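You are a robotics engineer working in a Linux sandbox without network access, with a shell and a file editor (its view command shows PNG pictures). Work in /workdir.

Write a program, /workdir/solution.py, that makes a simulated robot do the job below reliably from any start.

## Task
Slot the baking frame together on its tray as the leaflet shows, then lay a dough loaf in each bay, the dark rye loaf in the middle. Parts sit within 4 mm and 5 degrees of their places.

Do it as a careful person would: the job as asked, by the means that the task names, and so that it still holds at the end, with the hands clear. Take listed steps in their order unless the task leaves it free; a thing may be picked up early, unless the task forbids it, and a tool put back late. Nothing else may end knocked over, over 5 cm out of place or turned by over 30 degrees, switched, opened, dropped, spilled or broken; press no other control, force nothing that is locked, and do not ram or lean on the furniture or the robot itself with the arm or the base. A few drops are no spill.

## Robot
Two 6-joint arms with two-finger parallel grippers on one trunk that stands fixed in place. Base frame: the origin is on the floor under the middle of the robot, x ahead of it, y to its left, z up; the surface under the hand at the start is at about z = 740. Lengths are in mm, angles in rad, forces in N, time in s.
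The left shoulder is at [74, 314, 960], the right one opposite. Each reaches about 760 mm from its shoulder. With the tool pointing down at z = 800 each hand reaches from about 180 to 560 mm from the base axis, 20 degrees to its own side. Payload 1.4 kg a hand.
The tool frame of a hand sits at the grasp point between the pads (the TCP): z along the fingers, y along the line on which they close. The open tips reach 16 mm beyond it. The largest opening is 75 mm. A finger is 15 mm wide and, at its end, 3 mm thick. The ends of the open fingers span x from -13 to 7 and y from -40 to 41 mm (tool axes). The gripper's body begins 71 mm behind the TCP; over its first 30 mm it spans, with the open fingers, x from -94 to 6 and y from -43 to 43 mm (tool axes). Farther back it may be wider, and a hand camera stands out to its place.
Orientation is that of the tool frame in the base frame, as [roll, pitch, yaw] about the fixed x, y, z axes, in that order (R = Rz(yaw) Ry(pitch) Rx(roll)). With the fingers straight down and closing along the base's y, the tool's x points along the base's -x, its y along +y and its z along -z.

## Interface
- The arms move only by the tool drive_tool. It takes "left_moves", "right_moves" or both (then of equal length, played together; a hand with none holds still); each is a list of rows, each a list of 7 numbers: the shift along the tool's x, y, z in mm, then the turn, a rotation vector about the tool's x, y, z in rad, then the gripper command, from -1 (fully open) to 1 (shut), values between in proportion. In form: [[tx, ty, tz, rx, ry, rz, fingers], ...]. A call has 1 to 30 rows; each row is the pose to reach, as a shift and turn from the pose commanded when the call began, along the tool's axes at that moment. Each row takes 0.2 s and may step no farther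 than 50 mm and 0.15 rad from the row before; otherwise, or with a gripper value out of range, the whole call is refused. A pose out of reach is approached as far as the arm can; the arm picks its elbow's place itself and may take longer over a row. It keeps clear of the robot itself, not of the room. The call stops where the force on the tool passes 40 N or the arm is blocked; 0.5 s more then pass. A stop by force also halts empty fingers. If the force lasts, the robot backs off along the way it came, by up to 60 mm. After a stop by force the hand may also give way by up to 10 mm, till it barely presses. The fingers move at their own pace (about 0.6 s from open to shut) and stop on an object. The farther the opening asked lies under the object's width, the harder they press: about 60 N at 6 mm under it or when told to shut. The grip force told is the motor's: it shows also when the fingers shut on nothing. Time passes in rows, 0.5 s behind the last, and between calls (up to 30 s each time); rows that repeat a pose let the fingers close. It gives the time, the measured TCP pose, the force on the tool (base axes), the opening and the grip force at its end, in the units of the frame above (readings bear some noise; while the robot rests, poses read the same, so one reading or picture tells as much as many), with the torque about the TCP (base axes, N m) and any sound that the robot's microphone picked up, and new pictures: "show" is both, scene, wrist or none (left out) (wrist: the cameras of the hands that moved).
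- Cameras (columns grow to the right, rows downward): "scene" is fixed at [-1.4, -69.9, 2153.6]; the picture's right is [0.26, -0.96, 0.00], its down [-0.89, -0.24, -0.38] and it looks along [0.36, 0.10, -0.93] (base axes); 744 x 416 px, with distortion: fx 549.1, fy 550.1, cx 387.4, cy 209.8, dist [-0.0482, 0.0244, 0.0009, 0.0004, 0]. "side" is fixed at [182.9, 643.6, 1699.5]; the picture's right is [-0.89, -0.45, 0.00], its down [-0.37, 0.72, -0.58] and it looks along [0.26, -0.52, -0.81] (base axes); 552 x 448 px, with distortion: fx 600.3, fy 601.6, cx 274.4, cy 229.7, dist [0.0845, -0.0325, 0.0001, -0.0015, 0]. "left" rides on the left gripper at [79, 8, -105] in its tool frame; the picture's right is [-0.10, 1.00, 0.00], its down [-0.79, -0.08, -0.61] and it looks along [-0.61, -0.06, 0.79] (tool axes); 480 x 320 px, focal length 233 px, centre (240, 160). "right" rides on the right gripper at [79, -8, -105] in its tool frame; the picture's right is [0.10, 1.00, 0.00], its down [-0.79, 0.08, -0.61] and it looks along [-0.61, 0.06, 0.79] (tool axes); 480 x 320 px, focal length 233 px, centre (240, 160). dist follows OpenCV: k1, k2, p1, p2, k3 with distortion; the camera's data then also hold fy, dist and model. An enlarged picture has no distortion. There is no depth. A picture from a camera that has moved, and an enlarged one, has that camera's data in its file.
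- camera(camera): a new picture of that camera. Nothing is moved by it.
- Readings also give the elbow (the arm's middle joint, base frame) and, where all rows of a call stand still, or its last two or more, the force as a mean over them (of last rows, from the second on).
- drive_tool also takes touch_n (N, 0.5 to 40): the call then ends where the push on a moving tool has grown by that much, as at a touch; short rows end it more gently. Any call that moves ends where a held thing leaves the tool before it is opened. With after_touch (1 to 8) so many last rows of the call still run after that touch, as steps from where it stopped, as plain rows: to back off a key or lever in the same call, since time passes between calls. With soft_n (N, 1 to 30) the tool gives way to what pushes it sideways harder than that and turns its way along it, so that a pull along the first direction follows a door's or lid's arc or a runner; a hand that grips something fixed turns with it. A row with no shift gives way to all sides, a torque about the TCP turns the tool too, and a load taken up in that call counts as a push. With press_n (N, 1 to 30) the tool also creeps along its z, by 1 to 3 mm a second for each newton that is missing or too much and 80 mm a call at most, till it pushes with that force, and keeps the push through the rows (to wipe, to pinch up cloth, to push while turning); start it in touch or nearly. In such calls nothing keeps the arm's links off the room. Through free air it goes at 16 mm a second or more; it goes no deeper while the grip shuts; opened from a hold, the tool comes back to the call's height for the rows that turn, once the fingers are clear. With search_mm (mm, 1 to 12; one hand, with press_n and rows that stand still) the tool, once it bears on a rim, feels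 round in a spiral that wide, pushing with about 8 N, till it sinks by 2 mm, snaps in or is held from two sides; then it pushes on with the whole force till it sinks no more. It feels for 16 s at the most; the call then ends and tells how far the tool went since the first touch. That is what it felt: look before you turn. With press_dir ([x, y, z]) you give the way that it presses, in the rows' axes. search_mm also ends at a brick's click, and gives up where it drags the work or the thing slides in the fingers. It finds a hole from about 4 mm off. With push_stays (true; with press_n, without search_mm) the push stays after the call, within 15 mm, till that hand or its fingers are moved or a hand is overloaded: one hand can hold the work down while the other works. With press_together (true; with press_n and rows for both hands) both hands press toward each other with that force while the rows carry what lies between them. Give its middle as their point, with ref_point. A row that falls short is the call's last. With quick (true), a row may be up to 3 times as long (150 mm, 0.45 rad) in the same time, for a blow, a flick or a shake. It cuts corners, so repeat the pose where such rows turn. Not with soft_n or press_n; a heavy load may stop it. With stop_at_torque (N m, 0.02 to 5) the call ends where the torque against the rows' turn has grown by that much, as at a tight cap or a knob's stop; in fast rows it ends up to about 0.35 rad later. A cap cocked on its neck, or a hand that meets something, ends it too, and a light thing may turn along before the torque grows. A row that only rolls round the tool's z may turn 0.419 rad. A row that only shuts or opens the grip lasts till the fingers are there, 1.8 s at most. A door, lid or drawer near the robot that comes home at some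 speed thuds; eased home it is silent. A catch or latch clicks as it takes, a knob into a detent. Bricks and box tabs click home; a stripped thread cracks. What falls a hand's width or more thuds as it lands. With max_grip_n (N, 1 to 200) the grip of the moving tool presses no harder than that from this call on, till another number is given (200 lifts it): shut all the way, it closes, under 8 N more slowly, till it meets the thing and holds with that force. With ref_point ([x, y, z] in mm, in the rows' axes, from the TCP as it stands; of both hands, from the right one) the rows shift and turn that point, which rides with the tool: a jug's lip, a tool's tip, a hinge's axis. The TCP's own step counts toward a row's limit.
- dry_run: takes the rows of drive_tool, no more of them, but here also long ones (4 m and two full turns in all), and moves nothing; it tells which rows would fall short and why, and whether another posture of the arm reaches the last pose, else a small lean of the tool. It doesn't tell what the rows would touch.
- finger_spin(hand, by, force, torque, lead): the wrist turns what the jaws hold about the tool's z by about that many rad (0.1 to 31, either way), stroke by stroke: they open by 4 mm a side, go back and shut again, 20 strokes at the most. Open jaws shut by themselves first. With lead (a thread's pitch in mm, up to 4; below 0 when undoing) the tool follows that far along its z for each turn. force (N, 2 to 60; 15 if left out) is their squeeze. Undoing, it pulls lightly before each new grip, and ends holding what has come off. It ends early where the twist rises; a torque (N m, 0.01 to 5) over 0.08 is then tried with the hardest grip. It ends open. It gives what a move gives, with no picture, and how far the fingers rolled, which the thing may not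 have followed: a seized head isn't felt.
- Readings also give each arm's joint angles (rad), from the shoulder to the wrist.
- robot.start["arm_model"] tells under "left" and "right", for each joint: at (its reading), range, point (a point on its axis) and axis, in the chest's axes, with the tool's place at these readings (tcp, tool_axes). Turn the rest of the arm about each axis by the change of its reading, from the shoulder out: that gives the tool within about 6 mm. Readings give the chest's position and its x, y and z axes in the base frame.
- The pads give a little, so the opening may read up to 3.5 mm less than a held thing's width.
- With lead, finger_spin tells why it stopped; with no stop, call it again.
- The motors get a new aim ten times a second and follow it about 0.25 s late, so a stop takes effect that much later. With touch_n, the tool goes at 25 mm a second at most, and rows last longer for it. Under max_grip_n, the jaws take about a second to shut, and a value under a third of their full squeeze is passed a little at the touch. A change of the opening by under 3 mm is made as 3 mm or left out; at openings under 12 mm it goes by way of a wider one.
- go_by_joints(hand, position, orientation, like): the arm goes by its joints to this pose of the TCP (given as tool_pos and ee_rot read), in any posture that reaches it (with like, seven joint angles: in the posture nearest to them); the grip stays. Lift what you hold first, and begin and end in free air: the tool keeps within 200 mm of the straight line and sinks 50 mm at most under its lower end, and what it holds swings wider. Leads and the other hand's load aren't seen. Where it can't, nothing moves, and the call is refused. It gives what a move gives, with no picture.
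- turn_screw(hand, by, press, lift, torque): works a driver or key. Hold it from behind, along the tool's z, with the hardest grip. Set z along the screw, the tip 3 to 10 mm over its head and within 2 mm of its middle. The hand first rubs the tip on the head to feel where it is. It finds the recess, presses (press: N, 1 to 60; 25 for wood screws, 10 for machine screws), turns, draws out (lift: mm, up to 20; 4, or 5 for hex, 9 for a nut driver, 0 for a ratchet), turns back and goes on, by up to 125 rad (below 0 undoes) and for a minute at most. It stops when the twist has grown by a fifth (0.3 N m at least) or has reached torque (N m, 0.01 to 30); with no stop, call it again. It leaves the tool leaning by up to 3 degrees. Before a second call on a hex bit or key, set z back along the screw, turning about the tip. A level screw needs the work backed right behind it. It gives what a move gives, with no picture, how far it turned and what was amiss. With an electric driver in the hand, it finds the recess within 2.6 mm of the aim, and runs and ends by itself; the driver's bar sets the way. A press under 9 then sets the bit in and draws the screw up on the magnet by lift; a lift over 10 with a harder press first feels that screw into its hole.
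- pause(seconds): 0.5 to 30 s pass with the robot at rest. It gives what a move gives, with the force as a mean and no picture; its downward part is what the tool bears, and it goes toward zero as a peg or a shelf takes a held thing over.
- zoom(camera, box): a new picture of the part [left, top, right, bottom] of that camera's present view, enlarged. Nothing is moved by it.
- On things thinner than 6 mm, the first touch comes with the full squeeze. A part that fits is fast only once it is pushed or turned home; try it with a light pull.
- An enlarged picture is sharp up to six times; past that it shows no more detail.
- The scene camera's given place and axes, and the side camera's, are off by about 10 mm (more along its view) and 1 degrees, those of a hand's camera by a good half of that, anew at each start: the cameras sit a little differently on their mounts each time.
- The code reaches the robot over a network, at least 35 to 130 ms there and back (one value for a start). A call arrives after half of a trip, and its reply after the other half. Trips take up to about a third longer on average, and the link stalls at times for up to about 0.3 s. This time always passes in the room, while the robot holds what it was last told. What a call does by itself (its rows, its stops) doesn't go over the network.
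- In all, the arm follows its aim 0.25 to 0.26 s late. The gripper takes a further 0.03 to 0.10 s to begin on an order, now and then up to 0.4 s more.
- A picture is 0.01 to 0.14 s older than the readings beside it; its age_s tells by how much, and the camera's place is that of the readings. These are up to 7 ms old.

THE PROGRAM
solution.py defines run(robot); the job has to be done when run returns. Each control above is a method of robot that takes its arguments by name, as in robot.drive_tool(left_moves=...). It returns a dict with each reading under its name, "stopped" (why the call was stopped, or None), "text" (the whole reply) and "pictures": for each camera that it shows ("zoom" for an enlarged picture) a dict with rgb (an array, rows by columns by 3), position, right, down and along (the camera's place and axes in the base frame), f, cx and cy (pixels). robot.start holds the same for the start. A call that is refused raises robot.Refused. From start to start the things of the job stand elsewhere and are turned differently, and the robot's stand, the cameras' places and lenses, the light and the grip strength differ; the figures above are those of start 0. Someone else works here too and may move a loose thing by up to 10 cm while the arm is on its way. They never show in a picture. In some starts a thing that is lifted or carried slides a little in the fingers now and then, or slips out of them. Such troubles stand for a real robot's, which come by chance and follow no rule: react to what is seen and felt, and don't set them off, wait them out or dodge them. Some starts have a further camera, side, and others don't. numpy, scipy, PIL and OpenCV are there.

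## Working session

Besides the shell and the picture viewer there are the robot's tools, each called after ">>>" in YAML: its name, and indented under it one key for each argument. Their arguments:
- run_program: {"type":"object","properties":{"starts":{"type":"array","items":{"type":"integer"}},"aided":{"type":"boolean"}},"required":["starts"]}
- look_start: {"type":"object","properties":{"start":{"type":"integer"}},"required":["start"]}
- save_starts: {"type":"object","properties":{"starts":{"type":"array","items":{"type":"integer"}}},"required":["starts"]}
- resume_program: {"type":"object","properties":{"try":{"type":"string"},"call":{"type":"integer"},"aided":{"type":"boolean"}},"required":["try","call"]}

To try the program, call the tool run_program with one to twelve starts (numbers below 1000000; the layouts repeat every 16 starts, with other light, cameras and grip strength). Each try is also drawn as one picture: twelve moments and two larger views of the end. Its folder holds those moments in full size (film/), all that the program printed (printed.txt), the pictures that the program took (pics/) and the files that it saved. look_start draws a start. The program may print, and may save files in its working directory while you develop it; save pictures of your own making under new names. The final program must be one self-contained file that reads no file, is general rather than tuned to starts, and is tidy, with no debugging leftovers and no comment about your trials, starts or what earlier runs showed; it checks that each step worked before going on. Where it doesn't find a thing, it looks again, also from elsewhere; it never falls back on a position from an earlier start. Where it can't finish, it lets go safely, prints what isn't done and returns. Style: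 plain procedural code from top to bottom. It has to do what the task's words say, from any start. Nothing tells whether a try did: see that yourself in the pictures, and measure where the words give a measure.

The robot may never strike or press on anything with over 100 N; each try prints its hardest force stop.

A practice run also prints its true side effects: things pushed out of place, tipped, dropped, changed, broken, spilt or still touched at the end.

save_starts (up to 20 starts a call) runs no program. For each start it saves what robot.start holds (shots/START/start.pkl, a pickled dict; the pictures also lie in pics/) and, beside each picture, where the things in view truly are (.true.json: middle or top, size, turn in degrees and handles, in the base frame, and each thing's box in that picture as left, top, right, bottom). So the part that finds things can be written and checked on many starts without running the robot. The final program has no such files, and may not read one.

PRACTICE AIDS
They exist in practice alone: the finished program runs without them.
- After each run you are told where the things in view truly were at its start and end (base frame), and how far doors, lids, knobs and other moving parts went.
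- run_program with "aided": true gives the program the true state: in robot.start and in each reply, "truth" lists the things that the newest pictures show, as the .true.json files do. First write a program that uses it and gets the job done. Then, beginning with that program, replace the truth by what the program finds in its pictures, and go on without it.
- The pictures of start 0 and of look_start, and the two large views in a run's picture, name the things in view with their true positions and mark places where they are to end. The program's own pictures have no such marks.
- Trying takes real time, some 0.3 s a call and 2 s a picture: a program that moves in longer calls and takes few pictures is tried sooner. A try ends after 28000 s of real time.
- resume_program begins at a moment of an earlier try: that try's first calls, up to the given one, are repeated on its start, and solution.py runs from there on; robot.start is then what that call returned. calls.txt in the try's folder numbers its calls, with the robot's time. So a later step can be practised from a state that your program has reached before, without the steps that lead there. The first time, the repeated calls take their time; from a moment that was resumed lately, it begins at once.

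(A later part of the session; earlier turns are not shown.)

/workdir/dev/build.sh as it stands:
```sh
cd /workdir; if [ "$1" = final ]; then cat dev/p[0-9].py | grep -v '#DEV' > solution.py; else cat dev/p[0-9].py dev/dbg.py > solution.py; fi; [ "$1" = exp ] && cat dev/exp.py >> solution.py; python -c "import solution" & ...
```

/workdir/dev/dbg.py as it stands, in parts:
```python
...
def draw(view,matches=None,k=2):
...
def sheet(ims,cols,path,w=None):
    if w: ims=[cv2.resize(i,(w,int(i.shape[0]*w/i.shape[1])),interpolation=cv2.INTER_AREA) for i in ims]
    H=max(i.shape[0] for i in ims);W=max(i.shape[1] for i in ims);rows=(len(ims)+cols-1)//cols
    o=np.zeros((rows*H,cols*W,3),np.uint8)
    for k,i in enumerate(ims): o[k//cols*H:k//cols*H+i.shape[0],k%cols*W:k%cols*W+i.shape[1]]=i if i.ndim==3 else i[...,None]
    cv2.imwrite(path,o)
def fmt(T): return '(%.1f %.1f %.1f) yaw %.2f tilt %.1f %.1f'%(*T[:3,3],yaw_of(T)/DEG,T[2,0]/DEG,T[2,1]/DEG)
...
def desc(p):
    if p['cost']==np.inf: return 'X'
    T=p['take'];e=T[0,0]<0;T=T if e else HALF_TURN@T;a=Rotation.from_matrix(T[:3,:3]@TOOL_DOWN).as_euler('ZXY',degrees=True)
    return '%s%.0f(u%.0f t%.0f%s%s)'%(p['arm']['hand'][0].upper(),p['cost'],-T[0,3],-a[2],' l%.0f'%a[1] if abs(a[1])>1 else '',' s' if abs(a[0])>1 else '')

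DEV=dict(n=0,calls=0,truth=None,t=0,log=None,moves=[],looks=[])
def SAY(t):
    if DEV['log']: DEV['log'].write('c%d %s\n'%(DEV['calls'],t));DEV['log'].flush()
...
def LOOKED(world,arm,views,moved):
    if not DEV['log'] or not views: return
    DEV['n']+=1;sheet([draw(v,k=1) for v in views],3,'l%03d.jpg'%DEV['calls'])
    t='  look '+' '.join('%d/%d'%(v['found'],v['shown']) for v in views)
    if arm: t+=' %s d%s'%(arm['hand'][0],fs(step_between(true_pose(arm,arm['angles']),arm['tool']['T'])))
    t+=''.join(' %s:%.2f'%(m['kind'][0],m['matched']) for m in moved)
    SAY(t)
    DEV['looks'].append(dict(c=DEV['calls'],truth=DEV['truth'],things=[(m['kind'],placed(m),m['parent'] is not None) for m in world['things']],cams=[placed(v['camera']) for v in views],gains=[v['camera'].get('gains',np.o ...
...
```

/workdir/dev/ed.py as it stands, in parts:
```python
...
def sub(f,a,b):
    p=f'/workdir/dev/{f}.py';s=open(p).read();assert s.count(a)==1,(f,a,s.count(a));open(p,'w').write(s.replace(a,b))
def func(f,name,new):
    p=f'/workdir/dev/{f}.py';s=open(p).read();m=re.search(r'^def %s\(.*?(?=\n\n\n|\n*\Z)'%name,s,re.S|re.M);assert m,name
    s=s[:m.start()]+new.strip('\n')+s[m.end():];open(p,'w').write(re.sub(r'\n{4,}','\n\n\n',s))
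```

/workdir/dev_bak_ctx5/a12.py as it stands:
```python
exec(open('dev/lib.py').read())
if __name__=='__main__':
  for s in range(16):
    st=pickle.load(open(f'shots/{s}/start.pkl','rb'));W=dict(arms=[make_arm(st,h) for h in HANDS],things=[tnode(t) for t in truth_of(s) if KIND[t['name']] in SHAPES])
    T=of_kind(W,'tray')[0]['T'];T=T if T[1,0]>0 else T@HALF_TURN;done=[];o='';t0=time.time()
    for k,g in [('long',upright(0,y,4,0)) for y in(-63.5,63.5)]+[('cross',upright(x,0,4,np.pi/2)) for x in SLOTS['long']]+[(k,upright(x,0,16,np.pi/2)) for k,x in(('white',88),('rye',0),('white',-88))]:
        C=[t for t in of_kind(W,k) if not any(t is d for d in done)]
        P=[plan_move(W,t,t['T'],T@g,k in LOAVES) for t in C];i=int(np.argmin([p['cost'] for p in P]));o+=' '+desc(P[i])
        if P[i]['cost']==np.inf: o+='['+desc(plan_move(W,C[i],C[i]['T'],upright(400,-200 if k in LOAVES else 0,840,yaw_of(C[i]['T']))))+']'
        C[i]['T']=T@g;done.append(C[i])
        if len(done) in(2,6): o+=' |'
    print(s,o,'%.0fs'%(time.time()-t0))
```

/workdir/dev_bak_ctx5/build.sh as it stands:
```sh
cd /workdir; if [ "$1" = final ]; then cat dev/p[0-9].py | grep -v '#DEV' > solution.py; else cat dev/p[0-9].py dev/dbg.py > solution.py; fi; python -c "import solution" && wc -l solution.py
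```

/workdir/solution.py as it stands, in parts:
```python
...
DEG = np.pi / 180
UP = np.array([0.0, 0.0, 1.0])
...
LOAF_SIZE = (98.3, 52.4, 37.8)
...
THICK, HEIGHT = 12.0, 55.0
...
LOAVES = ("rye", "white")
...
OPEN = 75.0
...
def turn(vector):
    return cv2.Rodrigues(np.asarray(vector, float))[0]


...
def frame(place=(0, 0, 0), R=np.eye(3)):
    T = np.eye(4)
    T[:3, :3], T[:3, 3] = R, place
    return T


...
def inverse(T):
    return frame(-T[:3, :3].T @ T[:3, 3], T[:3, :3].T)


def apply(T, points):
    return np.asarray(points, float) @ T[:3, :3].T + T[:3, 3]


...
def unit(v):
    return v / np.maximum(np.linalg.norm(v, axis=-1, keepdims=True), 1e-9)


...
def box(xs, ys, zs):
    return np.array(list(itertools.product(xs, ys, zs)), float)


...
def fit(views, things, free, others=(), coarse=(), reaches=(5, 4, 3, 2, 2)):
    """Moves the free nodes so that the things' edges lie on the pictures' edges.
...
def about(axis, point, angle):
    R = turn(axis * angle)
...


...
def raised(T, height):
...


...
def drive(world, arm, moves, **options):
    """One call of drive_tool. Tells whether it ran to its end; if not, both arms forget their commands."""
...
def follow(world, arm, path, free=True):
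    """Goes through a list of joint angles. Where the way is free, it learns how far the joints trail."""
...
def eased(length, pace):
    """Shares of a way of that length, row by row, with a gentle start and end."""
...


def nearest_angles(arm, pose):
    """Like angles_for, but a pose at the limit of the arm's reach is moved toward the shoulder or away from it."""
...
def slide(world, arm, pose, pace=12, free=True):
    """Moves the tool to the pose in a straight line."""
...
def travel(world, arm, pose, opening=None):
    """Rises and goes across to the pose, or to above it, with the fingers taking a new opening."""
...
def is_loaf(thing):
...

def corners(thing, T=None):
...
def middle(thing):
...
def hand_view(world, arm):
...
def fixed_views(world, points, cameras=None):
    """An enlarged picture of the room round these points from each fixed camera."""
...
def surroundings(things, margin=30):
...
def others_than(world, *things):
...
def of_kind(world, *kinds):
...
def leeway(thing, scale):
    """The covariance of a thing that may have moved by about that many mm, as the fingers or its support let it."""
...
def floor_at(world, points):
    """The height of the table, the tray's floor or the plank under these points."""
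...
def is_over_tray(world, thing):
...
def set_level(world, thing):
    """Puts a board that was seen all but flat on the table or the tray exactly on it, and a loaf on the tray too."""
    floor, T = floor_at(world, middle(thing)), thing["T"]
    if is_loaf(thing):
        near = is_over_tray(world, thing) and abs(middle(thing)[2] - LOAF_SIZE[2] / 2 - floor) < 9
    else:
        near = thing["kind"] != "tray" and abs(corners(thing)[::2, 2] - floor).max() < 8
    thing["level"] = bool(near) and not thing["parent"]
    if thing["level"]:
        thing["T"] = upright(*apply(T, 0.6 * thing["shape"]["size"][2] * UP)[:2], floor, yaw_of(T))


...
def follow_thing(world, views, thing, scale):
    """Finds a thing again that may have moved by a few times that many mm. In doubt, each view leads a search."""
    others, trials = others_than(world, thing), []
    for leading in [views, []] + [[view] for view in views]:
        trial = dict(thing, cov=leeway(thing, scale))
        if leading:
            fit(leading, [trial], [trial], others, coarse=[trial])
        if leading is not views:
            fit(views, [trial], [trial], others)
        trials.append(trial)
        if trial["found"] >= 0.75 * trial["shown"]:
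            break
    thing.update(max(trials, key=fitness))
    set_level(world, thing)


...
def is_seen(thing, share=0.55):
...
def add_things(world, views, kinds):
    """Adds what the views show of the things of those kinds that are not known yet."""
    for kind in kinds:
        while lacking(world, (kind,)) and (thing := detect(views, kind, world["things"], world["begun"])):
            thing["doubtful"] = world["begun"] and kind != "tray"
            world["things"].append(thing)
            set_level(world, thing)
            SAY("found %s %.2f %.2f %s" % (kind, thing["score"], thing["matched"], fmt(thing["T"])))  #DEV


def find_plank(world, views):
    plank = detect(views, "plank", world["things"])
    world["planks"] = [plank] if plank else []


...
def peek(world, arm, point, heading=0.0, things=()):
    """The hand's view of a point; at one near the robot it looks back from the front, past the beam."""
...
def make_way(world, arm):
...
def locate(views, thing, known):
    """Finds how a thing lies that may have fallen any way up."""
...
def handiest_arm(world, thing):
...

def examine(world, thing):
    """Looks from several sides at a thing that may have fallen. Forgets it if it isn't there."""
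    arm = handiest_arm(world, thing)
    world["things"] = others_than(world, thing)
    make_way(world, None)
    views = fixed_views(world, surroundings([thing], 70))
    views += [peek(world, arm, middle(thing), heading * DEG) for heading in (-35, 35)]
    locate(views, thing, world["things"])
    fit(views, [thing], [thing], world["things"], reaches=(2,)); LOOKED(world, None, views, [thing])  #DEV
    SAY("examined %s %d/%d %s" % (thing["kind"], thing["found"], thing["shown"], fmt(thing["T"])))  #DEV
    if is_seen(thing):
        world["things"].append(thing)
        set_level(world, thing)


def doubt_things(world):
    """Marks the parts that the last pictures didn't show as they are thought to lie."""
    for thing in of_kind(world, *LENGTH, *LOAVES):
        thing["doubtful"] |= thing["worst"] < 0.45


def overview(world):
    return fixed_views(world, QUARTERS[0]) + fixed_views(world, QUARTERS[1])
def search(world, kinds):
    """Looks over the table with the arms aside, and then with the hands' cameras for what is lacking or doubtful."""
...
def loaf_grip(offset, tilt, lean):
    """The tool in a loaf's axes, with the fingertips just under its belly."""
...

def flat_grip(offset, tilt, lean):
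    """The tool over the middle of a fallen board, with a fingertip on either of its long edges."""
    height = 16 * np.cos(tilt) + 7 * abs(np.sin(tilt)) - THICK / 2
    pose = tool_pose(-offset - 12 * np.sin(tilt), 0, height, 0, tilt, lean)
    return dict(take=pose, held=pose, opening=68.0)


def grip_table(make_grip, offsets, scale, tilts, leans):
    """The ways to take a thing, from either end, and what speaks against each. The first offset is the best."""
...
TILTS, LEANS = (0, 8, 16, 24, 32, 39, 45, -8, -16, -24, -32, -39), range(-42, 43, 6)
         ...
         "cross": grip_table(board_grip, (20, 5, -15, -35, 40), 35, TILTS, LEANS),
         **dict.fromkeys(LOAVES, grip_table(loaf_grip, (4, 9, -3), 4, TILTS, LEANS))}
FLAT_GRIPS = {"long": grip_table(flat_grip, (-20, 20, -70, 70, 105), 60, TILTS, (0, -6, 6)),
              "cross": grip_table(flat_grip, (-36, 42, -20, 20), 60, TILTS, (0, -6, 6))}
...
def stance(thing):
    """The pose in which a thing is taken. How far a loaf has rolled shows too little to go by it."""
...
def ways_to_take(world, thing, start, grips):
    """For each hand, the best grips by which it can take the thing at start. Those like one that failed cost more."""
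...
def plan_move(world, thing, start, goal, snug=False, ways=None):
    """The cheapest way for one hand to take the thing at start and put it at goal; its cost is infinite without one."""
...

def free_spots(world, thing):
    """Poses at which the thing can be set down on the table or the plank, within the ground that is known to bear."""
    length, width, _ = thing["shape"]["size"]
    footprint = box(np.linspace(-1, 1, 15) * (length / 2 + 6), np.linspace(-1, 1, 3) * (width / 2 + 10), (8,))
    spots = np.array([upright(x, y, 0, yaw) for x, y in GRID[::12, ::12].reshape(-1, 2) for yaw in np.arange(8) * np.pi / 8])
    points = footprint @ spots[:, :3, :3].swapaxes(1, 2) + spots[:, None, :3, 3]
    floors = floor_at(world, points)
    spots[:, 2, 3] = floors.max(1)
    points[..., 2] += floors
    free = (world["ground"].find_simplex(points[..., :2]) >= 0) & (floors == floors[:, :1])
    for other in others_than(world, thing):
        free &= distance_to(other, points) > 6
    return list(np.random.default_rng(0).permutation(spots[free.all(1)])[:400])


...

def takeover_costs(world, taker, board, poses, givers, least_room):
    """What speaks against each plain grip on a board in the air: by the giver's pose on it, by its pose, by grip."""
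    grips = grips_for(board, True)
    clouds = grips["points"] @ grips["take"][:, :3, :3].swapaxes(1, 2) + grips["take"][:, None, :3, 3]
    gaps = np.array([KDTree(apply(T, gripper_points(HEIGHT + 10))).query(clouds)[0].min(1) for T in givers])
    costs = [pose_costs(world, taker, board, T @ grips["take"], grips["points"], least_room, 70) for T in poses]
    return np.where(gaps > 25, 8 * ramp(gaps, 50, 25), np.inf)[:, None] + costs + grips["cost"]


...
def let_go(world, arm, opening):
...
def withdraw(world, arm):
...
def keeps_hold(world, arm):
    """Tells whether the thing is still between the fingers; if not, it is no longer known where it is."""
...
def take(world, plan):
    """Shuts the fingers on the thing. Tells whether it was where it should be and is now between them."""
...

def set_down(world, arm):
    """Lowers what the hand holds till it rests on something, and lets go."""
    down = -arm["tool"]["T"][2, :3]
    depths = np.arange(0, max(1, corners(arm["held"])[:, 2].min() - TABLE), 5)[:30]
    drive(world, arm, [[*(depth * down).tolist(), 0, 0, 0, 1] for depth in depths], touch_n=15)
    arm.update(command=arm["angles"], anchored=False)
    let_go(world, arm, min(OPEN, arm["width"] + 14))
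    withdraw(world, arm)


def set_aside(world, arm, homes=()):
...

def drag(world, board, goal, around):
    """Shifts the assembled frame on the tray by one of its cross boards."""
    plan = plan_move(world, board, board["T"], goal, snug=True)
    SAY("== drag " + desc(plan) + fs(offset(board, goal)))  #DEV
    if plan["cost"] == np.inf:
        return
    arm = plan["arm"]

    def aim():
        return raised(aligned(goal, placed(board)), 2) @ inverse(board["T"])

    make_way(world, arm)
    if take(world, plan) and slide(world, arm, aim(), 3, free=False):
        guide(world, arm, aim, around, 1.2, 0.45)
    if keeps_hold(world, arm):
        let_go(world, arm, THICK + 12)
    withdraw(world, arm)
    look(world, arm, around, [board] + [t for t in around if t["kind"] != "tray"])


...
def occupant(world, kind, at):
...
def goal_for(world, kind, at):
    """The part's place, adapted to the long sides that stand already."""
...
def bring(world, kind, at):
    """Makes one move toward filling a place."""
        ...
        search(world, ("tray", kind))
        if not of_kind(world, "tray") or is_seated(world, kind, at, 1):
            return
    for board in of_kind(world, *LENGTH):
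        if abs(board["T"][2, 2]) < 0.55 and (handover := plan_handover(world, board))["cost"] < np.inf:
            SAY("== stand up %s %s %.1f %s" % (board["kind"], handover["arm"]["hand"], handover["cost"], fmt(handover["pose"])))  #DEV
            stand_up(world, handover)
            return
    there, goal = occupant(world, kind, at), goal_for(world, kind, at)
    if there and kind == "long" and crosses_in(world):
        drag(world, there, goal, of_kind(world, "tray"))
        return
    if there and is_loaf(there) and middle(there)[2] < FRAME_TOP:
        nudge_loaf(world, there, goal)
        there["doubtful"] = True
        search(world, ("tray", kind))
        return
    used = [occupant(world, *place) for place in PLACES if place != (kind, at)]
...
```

```bash
cd /workdir && cat dev/p3.py | sed -n 1,181p; cat dev/ed.py; cat dev/d2.py; cat dev/lib.py; cat dev/exp.py
```

```text
# ---------------------------------------------------------------- arm kinematics

JOINTS = [0, 1, 3, 4, 5, 6]
SQUARE = np.array([0, 0, 1, 1, 1, 0]) * np.pi / 2
AXES = np.eye(3)[[2, 1, 1, 1, 0, 2]]
TOOL_DOWN = np.diag([-1.0, 1.0, -1.0])

# How the joints trail their command at the usual load (N m), and how that grows with each N m beyond it.
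USUAL_LOAD = np.array([0.0, 9.8, 4.6, 0.4, 0.07, 0.0])
DEAD_BAND = np.array([5.5, 24.0, 13.0, 10.0, 11.0, 9.5]) * 1e-3
BAND_GROWTH = np.array([0.0, 3.8, 1.0, 5.0, 15.0, 0.0]) * 1e-3
SAG = np.array([0.0, -2.5, -3.5, 0.0, 0.0, 0.0]) * 1e-3
SAG_GROWTH = np.array([0.0, -2.1, -1.2, 0.0, 0.0, 0.0]) * 1e-3
STIFFNESS = np.array([80.0, 80.0, 80.0, 10.0, 10.0, 10.0])
STEP_SCATTER = np.array([1.0, 3.5, 4.0, 1.6, 1.6, 2.0]) * 1e-3


def about(axis, point, angle):
    R = turn(axis * angle)
    return frame(point - R @ point, R)


def arm_geometry(start, hand):
    """The arm in its square posture (upper arm up, forearm ahead, tool down), from which its angles are counted."""
    model = start["arm_model"][hand]
    T, points, signs = np.eye(4), [], []
    for j, square, usual in zip(JOINTS, SQUARE, AXES):
        axis, point = unit(np.array(model["axis"][j], float)), np.array(model["point"][j], float)
        points.append(apply(T, point))
        signs.append(np.sign(usual @ T[:3, :3] @ axis))
        T = T @ about(axis, point, square - model["at"][j])
    points, signs = np.array(points), np.array(signs)
    limits = np.sort((np.array(model["range"])[JOINTS] - SQUARE[:, None]) * signs[:, None], 1)
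    chest = frame(start["chest position"], Rotation.from_matrix(np.array(start["chest axes"]).T).as_matrix())
    return dict(hand=hand, points=points, signs=signs, limits=limits, chest=chest,
                square_tool=frame(apply(T, model["tcp"]), TOOL_DOWN))


def links(arm, angles):
    """The tool's pose, and a point and the direction of each joint's axis."""
    T, points, axes = arm["chest"], [], []
    for axis, point, angle in zip(AXES, arm["points"], angles):
        points.append(apply(T, point))
        axes.append(T[:3, :3] @ axis)
        T = T @ about(axis, point, angle)
    return T @ arm["square_tool"], np.array(points), np.array(axes)


def joint_rates(T, points, axes):
    """How the tool shifts and turns, in its own axes, with a turn about each axis."""
    return np.vstack([(np.cross(axes, T[:3, 3] - points) @ T[:3, :3]).T, (axes @ T[:3, :3]).T])


def levers(at, points, axes):
    """The torque about each joint, in N m, of one newton that hangs at that point."""
    return np.sum(np.cross(UP, at - points) * axes, 1) / 1000


def joint_loads(T, points, axes):
    """The torque of the arm's own weight about each joint, in N m."""
    weights = [(1, 10, points[1:3].mean(0)), (2, 10, points[2:4].mean(0)), (3, 4, points[4]),
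               (5, 9, apply(T, (-35, 0, -110)))]
    return sum(weight * levers(at, points, axes) * (np.arange(6) <= link) for link, weight, at in weights)


def solve_angles(arm, poses):
    """Joint angles for one or many tool poses, and the room left to a joint's limit or a stretched elbow."""
    T = inverse(arm["chest"]) @ poses
    base, shoulder, elbow, wrist, swivel, roll = arm["points"]
    centre = apply(inverse(arm["square_tool"]), (roll[0], roll[1], swivel[2]))
    W = T[..., :3, :3] @ centre + T[..., :3, 3] - base
    swing = np.arctan2(W[..., 1], W[..., 0])
    ahead = np.stack([np.cos(swing), np.sin(swing), 0 * swing], -1)
    aside = np.cross(UP, ahead)
    x, y, z = (T[..., :3, k] for k in range(3))
    pitch = np.arctan2(-np.sum(z * ahead, -1), -z[..., 2])
    sway = np.arcsin(np.clip(np.sum(z * aside, -1), -1, 1))
    spin = np.arctan2(-np.sum(x * aside, -1), np.sum(y * aside, -1))
    drop = wrist[2] - swivel[2]
    out = np.hypot(W[..., 0], W[..., 1]) + drop * np.sin(pitch) - (shoulder - base)[0]
    high = W[..., 2] + drop * np.cos(pitch) - (shoulder - base)[2]
    upper, fore = np.linalg.norm(elbow - shoulder), np.linalg.norm(wrist - elbow)
    stretch = (out ** 2 + high ** 2 - upper ** 2 - fore ** 2) / (2 * upper * fore)
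    bend = np.arccos(np.clip(stretch, -1, 1))
    lift = np.arctan2(out, high) - np.arctan2(fore * np.sin(bend), upper + fore * np.cos(bend))
    fold = bend - np.arctan2(*(wrist - elbow)[[0, 2]])
    angles = np.stack([swing, lift, fold, pitch - lift - fold, sway, spin], -1)
    room = np.minimum(angles - arm["limits"][:, 0], arm["limits"][:, 1] - angles).min(-1)
    return angles, np.minimum(room, 0.5 * (bend - 0.3) - np.maximum(stretch - 1, 0))


def read_angles(arm, reply):
    """The joint readings, refined by the finer reading of the tool's place."""
    angles = (np.array(reply[arm["hand"] + "_joint angles"])[JOINTS] - SQUARE) * arm["signs"]
    T, points, axes = links(arm, angles)
    J = np.cross(axes, T[:3, 3] - points).T
    return angles + J.T @ np.linalg.solve(J @ J.T + 150.0 ** 2 * np.eye(3), reply[arm["hand"] + "_tool_pos"] - T[:3, 3])


# ---------------------------------------------------------------- where the hand truly is

# The arm's errors: its stand (shift, turn), the tool (shift, turn), joint offsets, give under load, backlash.
ERROR_SPREAD = np.r_[[12, 12, 6], [0.012] * 3, [1] * 3, [0.004] * 3, [0.02] * 6, [0.001] * 3, [0.015] * 3, 0.0015]
TOOL_ERROR = slice(6, 12)


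def error_rates(arm, angles):
    """The tool's pose as read at these angles, and how each of the arm's errors shifts and turns it."""
    T, points, axes = links(arm, angles)
    J = joint_rates(T, points, axes)
    stand = np.hstack([np.eye(6)[:, :3] @ T[:3, :3].T, joint_rates(T, np.tile(WORK_MIDDLE, (3, 1)), np.eye(3))])
    return T, np.hstack([stand, np.eye(6), J, J * joint_loads(T, points, axes), J @ arm["way"][:, None]])


def true_pose(arm, angles):
    T, rates = error_rates(arm, angles)
    return nudge(T, rates @ arm["error"])


def angles_for(arm, pose):
    """The joint readings at which the tool truly has this pose, and the room left to the arm's limits."""
    angles, room = solve_angles(arm, pose)
    for _ in range(3):
        angles, room = solve_angles(arm, pose @ inverse(nudge(np.eye(4), error_rates(arm, angles)[1] @ arm["error"])))
    return angles, room


def expect_tool(arm):
    """Sets the tool's node to what the readings and the errors learnt so far tell."""
    rates = error_rates(arm, arm["angles"])[1]
    arm["tool"].update(T=true_pose(arm, arm["angles"]), cov=rates @ arm["error_cov"] @ rates.T + spread(0.25, 0.06))


def learn_errors(arm, seen_cov):
    """Takes the tool's node, as the pictures corrected it, into the arm's errors."""
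    rates = error_rates(arm, arm["angles"])[1]
    gain = arm["error_cov"] @ rates.T @ np.linalg.inv(arm["tool"]["cov"])
    arm["error"] = arm["error"] + gain @ step_between(true_pose(arm, arm["angles"]), arm["tool"]["T"])
    arm["error_cov"] = arm["error_cov"] + gain @ (seen_cov - arm["tool"]["cov"]) @ gain.T


def make_arm(start, hand):
    arm = arm_geometry(start, hand)
    angles, picture = read_angles(arm, start), start["pictures"][hand]
    tool = node(links(arm, angles)[0], None)
    camera = node(inverse(tool["T"]) @ camera_pose(picture), spread((4, 4, 8), 0.35), tool, gains=colour_cast([picture]))
    arm.update(angles=angles, command=angles, anchored=False, way=np.zeros(6), band=DEAD_BAND, sag=SAG, opening=OPEN,
               width=start[hand + "_grip_width"], error=0 * ERROR_SPREAD, error_cov=np.diag(ERROR_SPREAD ** 2),
               tool=tool, camera=camera, held=None, failed=[])
    return arm


def stand(arm):
    """What takes the arm's stand from where it is read to where the pictures have it."""
    return frame(arm["error"][:3]) @ about(arm["error"][3:6], WORK_MIDDLE, 1)


def foot(arm):
    """A point on the upright axis about which the arm swings."""
    return apply(stand(arm) @ arm["chest"], arm["points"][0])


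def beam(arm):
    """The robot's own beam, on which the arms stand."""
    place = stand(arm) @ arm["chest"] @ frame((40, 0, -163))
    return node(place, None, shape=dict(size=np.array([240.0, 860.0, 60.0])))


def arm_blocks(arm):
    """Blocks that enclose the gripper, its camera and the arm's links."""
    blocks = list(apply(arm["tool"]["T"], np.vstack([gripper_blocks(arm["width"]), [HAND_CAMERA]])))
    _, points, axes = links(arm, arm["angles"])
    points = apply(stand(arm), points)
    rod = apply(arm["tool"]["T"], [(80, 0, -115), (-20, 0, -140)])
    for a, b, r in ((*points[0:2], 40), (*points[1:3], 45), (*points[2:4], 55), (*points[3:5], 45), (*rod, 10)):
        along = unit(b - a)
        across = unit(np.cross(along, axes[1] + 0.01))
        blocks.append(a + box((-r, np.linalg.norm(b - a) + r), (-r, r), (-r, r)) @ [along, across, np.cross(along, across)])
    return blocks
import re
def sub(f,a,b):
    p=f'/workdir/dev/{f}.py';s=open(p).read();assert s.count(a)==1,(f,a,s.count(a));open(p,'w').write(s.replace(a,b))
def func(f,name,new):
    p=f'/workdir/dev/{f}.py';s=open(p).read();m=re.search(r'^def %s\(.*?(?=\n\n\n|\n*\Z)'%name,s,re.S|re.M);assert m,name
    s=s[:m.start()]+new.strip('\n')+s[m.end():];open(p,'w').write(re.sub(r'\n{4,}','\n\n\n',s))
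exec(open('/workdir/dev/d1.py').read().split("if __name__")[0])
import re
ims=[]
for f in sorted(glob.glob('runs/0[2-9]*/log.txt')):
  if f[5:8]<sys.argv[1]: continue
  for l in open(f):
    m=re.match(r'c(\d+) examined (rye|white) \S+ \((\S+) (\S+) (\S+)\)',l)
    if not m: continue
    run=f[:-8];c=int(m[1]);P=callpics(run)
    views,things=relook(run,c);yaw=float(l.split('yaw')[1].split()[0])*DEG
    o='%s c%d %s'%(run[5:],c,m[2][0]);half=frame(UP*LOAF_SIZE[2]/2)
    for roll,dz in((0,0),(np.pi,-8)):
        pivot=node(upright(float(m[3]),float(m[4]),float(m[5])+dz,yaw)@half@frame(R=turn((roll,0,0))),spread(6,(3,10,8)))
        t=node(inverse(half),None,pivot,kind=m[2],shape=SHAPES[m[2]])
        fit(views,[t],[pivot],things,coarse=[pivot]);pivot['cov']=spread(3,(.1,4,4));fit(views,[t],[pivot],things)
        w=np.concatenate([s['worth']*(cl>.2) for s,_,cl in LAST['m']]);e=np.concatenate([np.minimum(abs(s['miss'])/s['slack'],2) for s,_,cl in LAST['m']])
        T=placed(pivot);o+=' | %3d/%3d rms %.2f z %.1f p%.0f r%.0f'%(t['found'],t['shown'],np.sqrt(w@e**2/w.sum()),T[2,3]-18.9,T[2,0]/DEG,T[2,1]/DEG)
    print(o)
    if run[9:]+str(c) in sys.argv[2:]: ims+=[crop(v,t,draw(v,None,4),4,200) for v in views]
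sheet(ims,4,'v/a.png')
import glob
for _f in sorted(glob.glob('/workdir/dev/p[0-9].py'))+['/workdir/dev/dbg.py']: exec(compile(open(_f).read(),_f,'exec'))
KIND={'frame baking tray':'tray','long frame side':'long','frame cross board':'cross','rye dough loaf':'rye','white dough loaf':'white','floured loaf board':'plank','baking frame leaflet':'leaflet'}
def rpose(r,h): return frame(r[h+'_tool_pos'],Rotation.from_euler('xyz',r[h+'_ee_rot']).as_matrix())
HANDS=tuple(SIDE)
import json,os
def loadpic(f):
    j=json.load(open(f[:-4]+'.json'));j['rgb']=cv2.imread(f)[:,:,::-1].copy();return j
def truth_of(s):
    d={}
    for f in glob.glob(f'/workdir/shots/{s%16}/pics/*.true.json'):
        for t in json.load(open(f))['things']: d[t['name'],tuple(t['centre'])]=t
    return list(d.values())
def tnode(t,cov=None):
    k=KIND[t['name']];c=t['centre']
    return node(upright(c[0],c[1],740 if k in('long','cross','tray') and c[2]<769 else c[2]-t['size'][2]/2,t['yaw']*DEG),spread((1,1,.05),(.05,.05,1)) if cov is None else cov,shape=SHAPES[k],kind=k)
def callpics(run):
    calls=[l.split() for l in open(run+'/calls.txt') if l[0].isdigit()]
    cs=[int(c[0]) for c in calls if c[3] in('camera','zoom')]
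    fs_=sorted([f for f in glob.glob(run+'/pics/*.png') if not os.path.basename(f).startswith('000_')],key=lambda f:int(os.path.basename(f).split('_')[0]))
    assert len(cs)==len(fs_),(len(cs),len(fs_))
    return dict(zip(cs,fs_))
def relook(run,c):
    """views and things of a logged look"""
    M,L=pickle.load(open(run+'/log.pkl','rb'));P=callpics(run);l=[l for l in L if l['c']==c][-1];n=len(l['cams']);views=[]
    for k,T in enumerate(l['cams']):
        f=P[[x for x in P if x<=c][k-n]];p=loadpic(f);name=f[:-4].split('_')[-1]
        if name=='zoom': name='scene' if T[2,3]>1950 else 'side'
        g=l['gains'][k] if 'gains' in l else colour_cast([loadpic(f'{run}/pics/000_{name}.png')]+([loadpic([x for x in P.values() if name in x][0])] if name in SIDE else []))
        views.append(make_view(p,node(T,spread(1,.2),gains=g),l['screens'][k] if 'screens' in l else ()))
    return views,[node(T,None,kind=k,shape=SHAPES[k]) for k,T,h in l['things']]
# experiment: straight to the rye
def assemble(world):
    for arm in world['arms']: SAY('err '+str(arm['error'][:6]*(1,1,1,57,57,57))+' foot '+str(foot(arm))+' beam '+fmt(beam(arm)['T']))
    for _ in range(4):
        if occupant(world,'rye',0.0): break
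        bring(world,'rye',0.0)
        r=of_kind(world,'rye')
        if r: SAY('rye in beam '+fmt(inverse(beam(world['arms'][1])['T'])@r[0]['T']))
```

```bash
cd /workdir && cat dev/ll.sh dev/lg.sh; sh dev/ll.sh 025_start137 | tail -42 | cut -c1-150; cat dev/exp_drop.py; cat dev/d1.py
```

```text
# ll.sh RUN [pattern] : compact log from the first loaf on
awk "/${2:-== (white|rye)}/{p=1} p" /workdir/runs/$1/log.txt | grep -v ' look \| z[78][0-9][0-9] miss' | sed 's/-0\.00/0/g; s/0\.00/0/g; s/stopped in row/row/; s/(right hand): the held thing.*//; s/(left hand): the held thing.*//; s/ tilt 0.0 0.0//; s/\(\.[0-9]\)[0-9]/\1/g; s/\.0 / /g; s/grip miss/gm/' | awk '/==/{printf "\n%s ",$1} {$1=""; printf "%s;", substr($0,1,150)}' | sed 's/==//' | cut -c1-${3:-330}; echo
# lg.sh RUN c0 c1 [all]
awk -v a=$2 -v b=$3 -v all=$4 '{c=substr($1,2)+0} c>=a && c<=b && (all!="" || $2!="look")' /workdir/runs/$1/log.txt | sed 's/-0\.00/0/g; s/0\.00/0/g' | cut -c1-170

c351   white 88 X;
c363   detour R18(u12 t39) (427.3 7.5 799.0) yaw 168.9; gm 1.7; in hand [0.8 0.2 -1.5 | -0 0.6 -0.7] w45.4; left at [-1.3 -0.2 -0.7 | 0.1 -0.4 0.5];
c389   white 88 L0(u6 t8); gm 1.7; in hand [0.3 -0 0.1 | 0 0.5 0.1] w45.4; left at [0.4 -0.6 -0 | 0 0 0.1];
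c425   rye 0 X;
c434   detour L14(u2 t-8 l-36) (450 280 740.0) yaw 22.5; gm 1.2; STOPPED row 7; DROPPED width 16.2; SEARCH; found rye 0.8 0.7 (494.9 -281.5 745.4) yaw
c465   rye 0 X;
c474   detour R14(u4 t-0) (411.2 -76.6 799.0) yaw 169.0; gm 1.7; in hand [-0.3 0 -0.2 | -0 1.7 -0.5] w44.6; left at [0.8 2 8.7 | 4.3 0.3 0.3];
c498   rye 0 L1(u7 t16); gm 1.4; in hand [-0.2 -0.2 0.2 | 0 -0.7 -2.2] w45.0; SEARCH;
c549   white -88 X;
c557   detour R5(u12 t39) (570 -320 752.0) yaw 0; gm 1.0; in hand [-1.4 -0.1 -0.7 | 0 1.9 0.1] w45.7; left at [-1.2 -2.2 -0.4 | -8 -0.6 0.0];
c583   white -88 R1(u7 t16); gm 1.8; in hand [0.9 0.1 -1.7 | -0 -1.3 0.3] w46.1; left at [-0.6 0.2 -0 | 0 0 -1.0]; inspect l(-1.1 0.1 -0.3) l(-0.5 0.3
c629   nudge L6(u0 t16)[-3.6 1.7 0 | 0 0 0.0]; nudge miss [-0.7 0.1 -0.5 | -0 -0.1 -0.2]; STOPPED row 9; nudged [-2.4 -0.4 -0.4 | 0.1 0 -0.2] w47.2; S
c657   nudge L6(u0 t16)[-2.9 0.9 0 | 0 0 0.1]; nudge miss [0.6 0.6 -0.7 | -0 -0 -0.0]; nudged [-1.2 0.6 0.2 | 0.1 -0 0.0] w47.5; inspect l(-2.1 0.1 -0
c682   nudge L6(u0 t16)[-1.4 0.9 0 | 0 0 -0.6]; nudge miss [0.3 0.6 -0.9 | 0 0 -0.1]; STOPPED row 3; nudged [-1.1 0.1 -0.6 | 0.2 0 -0.1] w47.5; STOPPE

# experiment: things are let go on purpose to practise the recoveries
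_put=put
def put(world,arm,goal,around):
    t=arm['held'];k=t['kind'];n=DEV.setdefault('cnt',{});
    if around:
        n[k]=n.get(k,0)+1
        rng=np.random.default_rng(int(abs(goal()[0,3])*10))
        if (k,n[k]) in (('long',1),('cross',2),('white',1),('rye',1)):
            pose=goal()@upright(*rng.normal(size=2)*((14,8) if is_loaf(t) else (10,14)),0,rng.normal()*.12)@frame(R=turn((0 if is_loaf(t) else rng.choice([-.25,.25]),0,0)))@inverse(t['T'])
            travel(world,arm,pose);SAY('LET FALL');set_fingers(world,arm,70);set_fingers(world,arm,0)
            return False
    return _put(world,arm,goal,around)
# d1.py RUN c kind ... crops round a thing with its fit
exec(open('/workdir/dev/lib.py').read())
def crop(v,t,im,k,size=300):
    p=project(v,corners(t))[0];c=p.mean(0);r=max(abs(p-c).max()*1.15,20)
    M=np.array([[size/(2*r*k),0,-(c[0]-r)*size/(2*r)],[0,size/(2*r*k),-(c[1]-r)*size/(2*r)]]);return cv2.warpAffine(im,M,(size,size),flags=cv2.INTER_CUBIC)
if __name__=='__main__':
  ims=[];a=sys.argv[1:]
  for run,c,kind in zip(a[::3],a[1::3],a[2::3]):
    views,things=relook('runs/'+run,int(c))
    for t in things: t['level']=True;t['cov']=leeway(t,.01)
    fit(views,things,things,reaches=(2,))
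    t=[t for t in things if t['kind']==kind][0]
    for v in views[:2]:
        ims+=[crop(v,t,draw(v,[],4),4),crop(v,t,draw(v,None,4),4)]
  sheet(ims,4,'v/a.png')
```

```bash
cd /workdir && cp -r dev dev_bak_025 2>/dev/null; cat dev/a12.py; cat dev/slips.py | head -30
```

```text
exec(open('dev/lib.py').read())
def world_of(s,dx=0):
    st=pickle.load(open(f'shots/{s}/start.pkl','rb'));W=dict(arms=[make_arm(st,h) for h in HANDS],things=[tnode(t) for t in truth_of(s) if KIND[t['name']] in PARTS],planks=[tnode(t) for t in truth_of(s) if KIND[t['name']]=='plank'])
    W['planks'][0]['T']=W['planks'][0]['T']@upright(0,0,0,np.pi/2)
    W['ground']=Delaunay(surroundings(of_kind(W,'tray','long','cross')+W['planks'],20)[:,:2])
    for a in W['arms']: a['error'][0]=dx
    return W
if __name__=='__main__':
  for s in map(int,sys.argv[2:] or range(16)):
    W=world_of(s,float(sys.argv[1]));done=[];o='';t0=time.time()
    for k,at in PLACES:
        g=raised(place_on_tray(W,k,at),12*(k in LOAVES))
        C=[t for t in of_kind(W,k) if not any(t is d for d in done)]
        for _ in range(4):
            p=min((plan_move(W,t,t['T'],g,k in LOAVES) for t in C),key=lambda p:p['cost'])
            if p['cost']>18:
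                d=plan_detour(W,C,g,k in LOAVES)
                if d['cost']+8<p['cost']:
                    o+=' [%s>%d,%d,%d]'%(desc(d),*d['spot'][:3,3]);d['thing']['T']=d['spot'];continue
            break
        o+=' '+(desc(p) if p['cost']>7 else p['arm']['hand'][0])
        t=p.get('thing',C[0]);t['T']=place_on_tray(W,k,at);done.append(t)
        if len(done) in(2,6): o+=' |'
    print(s,o,'%.0fs'%(time.time()-t0),flush=True)
import pickle,glob,re,numpy as np,sys
W=[];tot={'b':0,'l':0}
for r in sorted(glob.glob('runs/0*')):
    if r[5:8]<(sys.argv[1] if sys.argv[1:] else '011') or r[5:8] in('020','021'): continue
    try: mv,_=pickle.load(open(r+'/log.pkl','rb'));log=open(r+'/log.txt').read().split('\n')
    except Exception: continue
    cur=None
    for l in log:
        m=re.match(r'c(\d+) grip miss',l)
        if m:
            c=int(m[1]);g=[x for x in mv if x['c']==c+1]
            if not g: continue
            cur=g[0];k='l' if cur['w']>25 else 'b';tot[k]+=1
            if k=='l': W.append(cur['w'])
        m=re.match(r'c(\d+) DROPPED',l)
        if m and cur:
            e=[x for x in mv if x['c']<=int(m[1]) and x['h']==cur['h']][-1]
            t={int(x.split()[0]):x.split()[1] for x in open(r+'/calls.txt') if x[0].isdigit()}
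            print(r[5:],k,'w%.1f'%cur['w'],'calls',int(m[1])-cur['c'],'t',t[cur['c']],t[int(m[1])],'d',(e['T']-cur['T'])[:3,3].round())
print(tot,np.histogram(W,[30,40,43,44,45,46,47,48,49,53]))
```

```bash
cd /workdir && rm -rf dev_bak_025 && cp solution.py solution_025.py && cat > /tmp/e1.py <<'EOF'
exec(open('/workdir/dev/ed.py').read())
sub('p6','grip_table(loaf_grip, (4, 9, -3), 4, TILTS, LEANS))}','grip_table(loaf_grip, (3, -2), 3, TILTS, LEANS))}')
sub('p6','''def flat_grip(''','''def end_grip(offset, tilt, lean):
    """The tool near an end of an overturned loaf, and where it is on that loaf once that has swung over."""
    swung = loaf_grip(-offset, tilt - np.sign(offset) * 35 * DEG, 0)
    return dict(loaf_grip(offset, tilt, lean), held=swung["held"], opening=58.0)


def flat_grip(''')
sub('p6','''FLAT_GRIPS = {''','''END_GRIPS = grip_table(end_grip, (22, -22), 99, TILTS, LEANS)
FLAT_GRIPS = {''')
sub('p6','''def free_spots(world, thing):''','''def free_spots(world, thing, run_out=6):''')
sub('p6','(length / 2 + 6)','(length / 2 + run_out)')
sub('p6','''def takeover_costs(''','''def plan_turn(world, loaf):
    """How a hand can take an overturned loaf by one end, and on which free strip it can lay it down."""
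    ways = ways_to_take(world, loaf, stance(loaf), END_GRIPS)
    plans = [dict(plan_move(world, loaf, stance(loaf), spot, ways=ways), spot=spot) for spot in free_spots(world, loaf, 35)]
    return min(plans, key=lambda p: p["cost"] + np.linalg.norm(p["spot"][:3, 3] - middle(loaf)) / 80, default=dict(cost=np.inf))


def takeover_costs(''')
sub('p5','''    for leading in [views, []] + [[view] for view in views]:
        trial = dict(thing, cov=leeway(thing, scale))
''','''    swings = (0, 0.8, -0.8) if is_loaf(thing) and thing["parent"] else (0,)
    for leading, swing in itertools.product([views, []] + [[view] for view in views], swings):
        trial = dict(thing, T=about(np.eye(3)[1], 10 * UP, swing) @ thing["T"], cov=leeway(thing, scale))
''')
sub('p5','''        near = is_over_tray(world, thing) and abs(middle(thing)[2] - LOAF_SIZE[2] / 2 - floor) < 9
''','''        near = is_over_tray(world, thing) and abs(middle(thing)[2] - LOAF_SIZE[2] / 2 - floor) < 9
''')
sub('p5','''    thing["level"] = bool(near) and not thing["parent"]
''','''    thing["level"] = bool(near) and not thing["parent"] and not thing["overturned"]
''')
sub('p5','''            thing["doubtful"] = world["begun"] and kind != "tray"
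''','''            thing.update(doubtful=world["begun"] and kind != "tray", overturned=False)
''')
func('p5','examine','''def examine(world, thing):
    """Looks from several sides at a thing that may have fallen. Forgets it if it isn't there.

    An overturned loaf has its belly higher, so it shows as one that hovers over its support.
    """
    arm = handiest_arm(world, thing)
    make_way(world, None)
    find_plank(world, overview(world))
    world["things"] = others_than(world, thing)
    views = fixed_views(world, surroundings([thing], 70))
    views += [peek(world, arm, middle(thing), heading * DEG) for heading in (-35, 35)]
    locate(views, thing, world["things"])
    fit(views, [thing], [thing], world["things"], reaches=(2,)); LOOKED(world, None, views, [thing])  #DEV
    SAY("examined %s %d/%d %s" % (thing["kind"], thing["found"], thing["shown"], fmt(thing["T"])))  #DEV
    if is_loaf(thing):
        crust = apply(stance(thing), thing["shape"]["hull"])
        thing["overturned"] = 5 < (crust[:, 2] - floor_at(world, crust)).min() % HEIGHT < 17 and abs(thing["T"][2, 0]) < 0.25
        SAY("hover %.1f" % (crust[:, 2] - floor_at(world, crust)).min())  #DEV
    if is_seen(thing):
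        world["things"].append(thing)
        set_level(world, thing)
''')
sub('p5','''    world["planks"] = [plank] if plank else []''','''    if plank:
        world["planks"] = [plank]''')
func('p7','set_down','''def set_down(world, arm):
    """Lowers what the hand holds till it rests on something, and lets go."""
    down, points = -arm["tool"]["T"][2, :3], corners(arm["held"])
    depths = np.arange(0, max(1, (points[:, 2] - floor_at(world, points)).min()), 5)[:30]
    drive(world, arm, [[*(depth * down).tolist(), 0, 0, 0, 1] for depth in depths], touch_n=15)
    arm.update(command=arm["angles"], anchored=False)
    arm["held"]["doubtful"] = True
    let_go(world, arm, min(OPEN, arm["width"] + 14))
    withdraw(world, arm)
''')
sub('p7','''def drag(world''','''def turn_over(world, plan):
    """Lifts an overturned loaf by one end, so that it hangs, and trails it down onto its flat side."""
    loaf, arm, spot = plan["thing"], plan["arm"], plan["spot"]
    grip, pose = stance(loaf) @ plan["take"], raised(spot, 4) @ plan["end"] @ plan["held"]
    ahead = unit((pose - spot)[:3, 3] * (1, 1, 0))
    arc = [frame(100 * (share - 1) * ahead + 56 * (1 - share ** 2) * UP) @ pose for share in eased(130, 7)]
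    make_way(world, arm)
    if take(world, plan):
        loaf["T"] = frame((0, 0, 32), turn((0, np.pi / 2, 0))) @ frame(-UP * LOAF_SIZE[2] / 2)
        if travel(world, arm, arc[0]) and SHOT(arm) and slide(world, arm, arc[0], 6) and SHOT(arm):
            follow(world, arm, [nearest_angles(arm, T)[0] for T in arc], free=False)
            loaf["T"] = inverse(plan["held"])
            SHOT(arm)  #DEV
    if keeps_hold(world, arm):
        set_down(world, arm)
    arm["failed"].append(grip)
    withdraw(world, arm)
    loaf["doubtful"] = True
    search(world, ("tray", loaf["kind"]))


def drag(world''')
sub('p7','''    there, goal = occupant(world, kind, at), goal_for(world, kind, at)
''','''    for loaf in of_kind(world, kind):
        if loaf["overturned"] and (turning := plan_turn(world, loaf))["cost"] < np.inf:
            SAY("== turn over %s %s" % (desc(turning), fmt(turning["spot"])))  #DEV
            turn_over(world, turning)
            return
    there, goal = occupant(world, kind, at), goal_for(world, kind, at)
''')
open('/workdir/dev/dbg.py','a').write('''
def SHOT(arm):
    p=apply(arm['tool']['T'],(0,0,20))+box((-110,110),(-110,110),(-60,60));vs=fixed_views(DEV['w'],p)+[hand_view(DEV['w'],arm)]
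    sheet([draw(v,[],k=1) for v in vs],3,'s%03d.jpg'%DEV['calls'],400);SAY('shot w%.1f %s'%(arm['width'],fmt(arm['tool']['T'])));return True
''')
sub('p7','''    try:
        make_way(world, None)
        calibrate_fixed''','''    DEV["w"] = world  #DEV
    try:
        make_way(world, None)
        calibrate_fixed''')
EOF
python /tmp/e1.py && cp dev/exp.py dev/exp_rye.py && cat > dev/exp.py <<'EOF'
# experiment: flip loaves and flip them back
def assemble(world):
    for kind in LOAVES:
        t=of_kind(world,kind)[0];examine(world,t)
        p=plan_turn(world,t);SAY('== FLIP '+desc(p))
        if p['cost']==np.inf: continue
        turn_over(world,p)
        for _ in range(2):
            if any(l['overturned'] for l in of_kind(world,kind)): bring(world,kind,88.0*(kind=='white'))
EOF
sh dev/build.sh exp
```

```text
2217 solution.py
```

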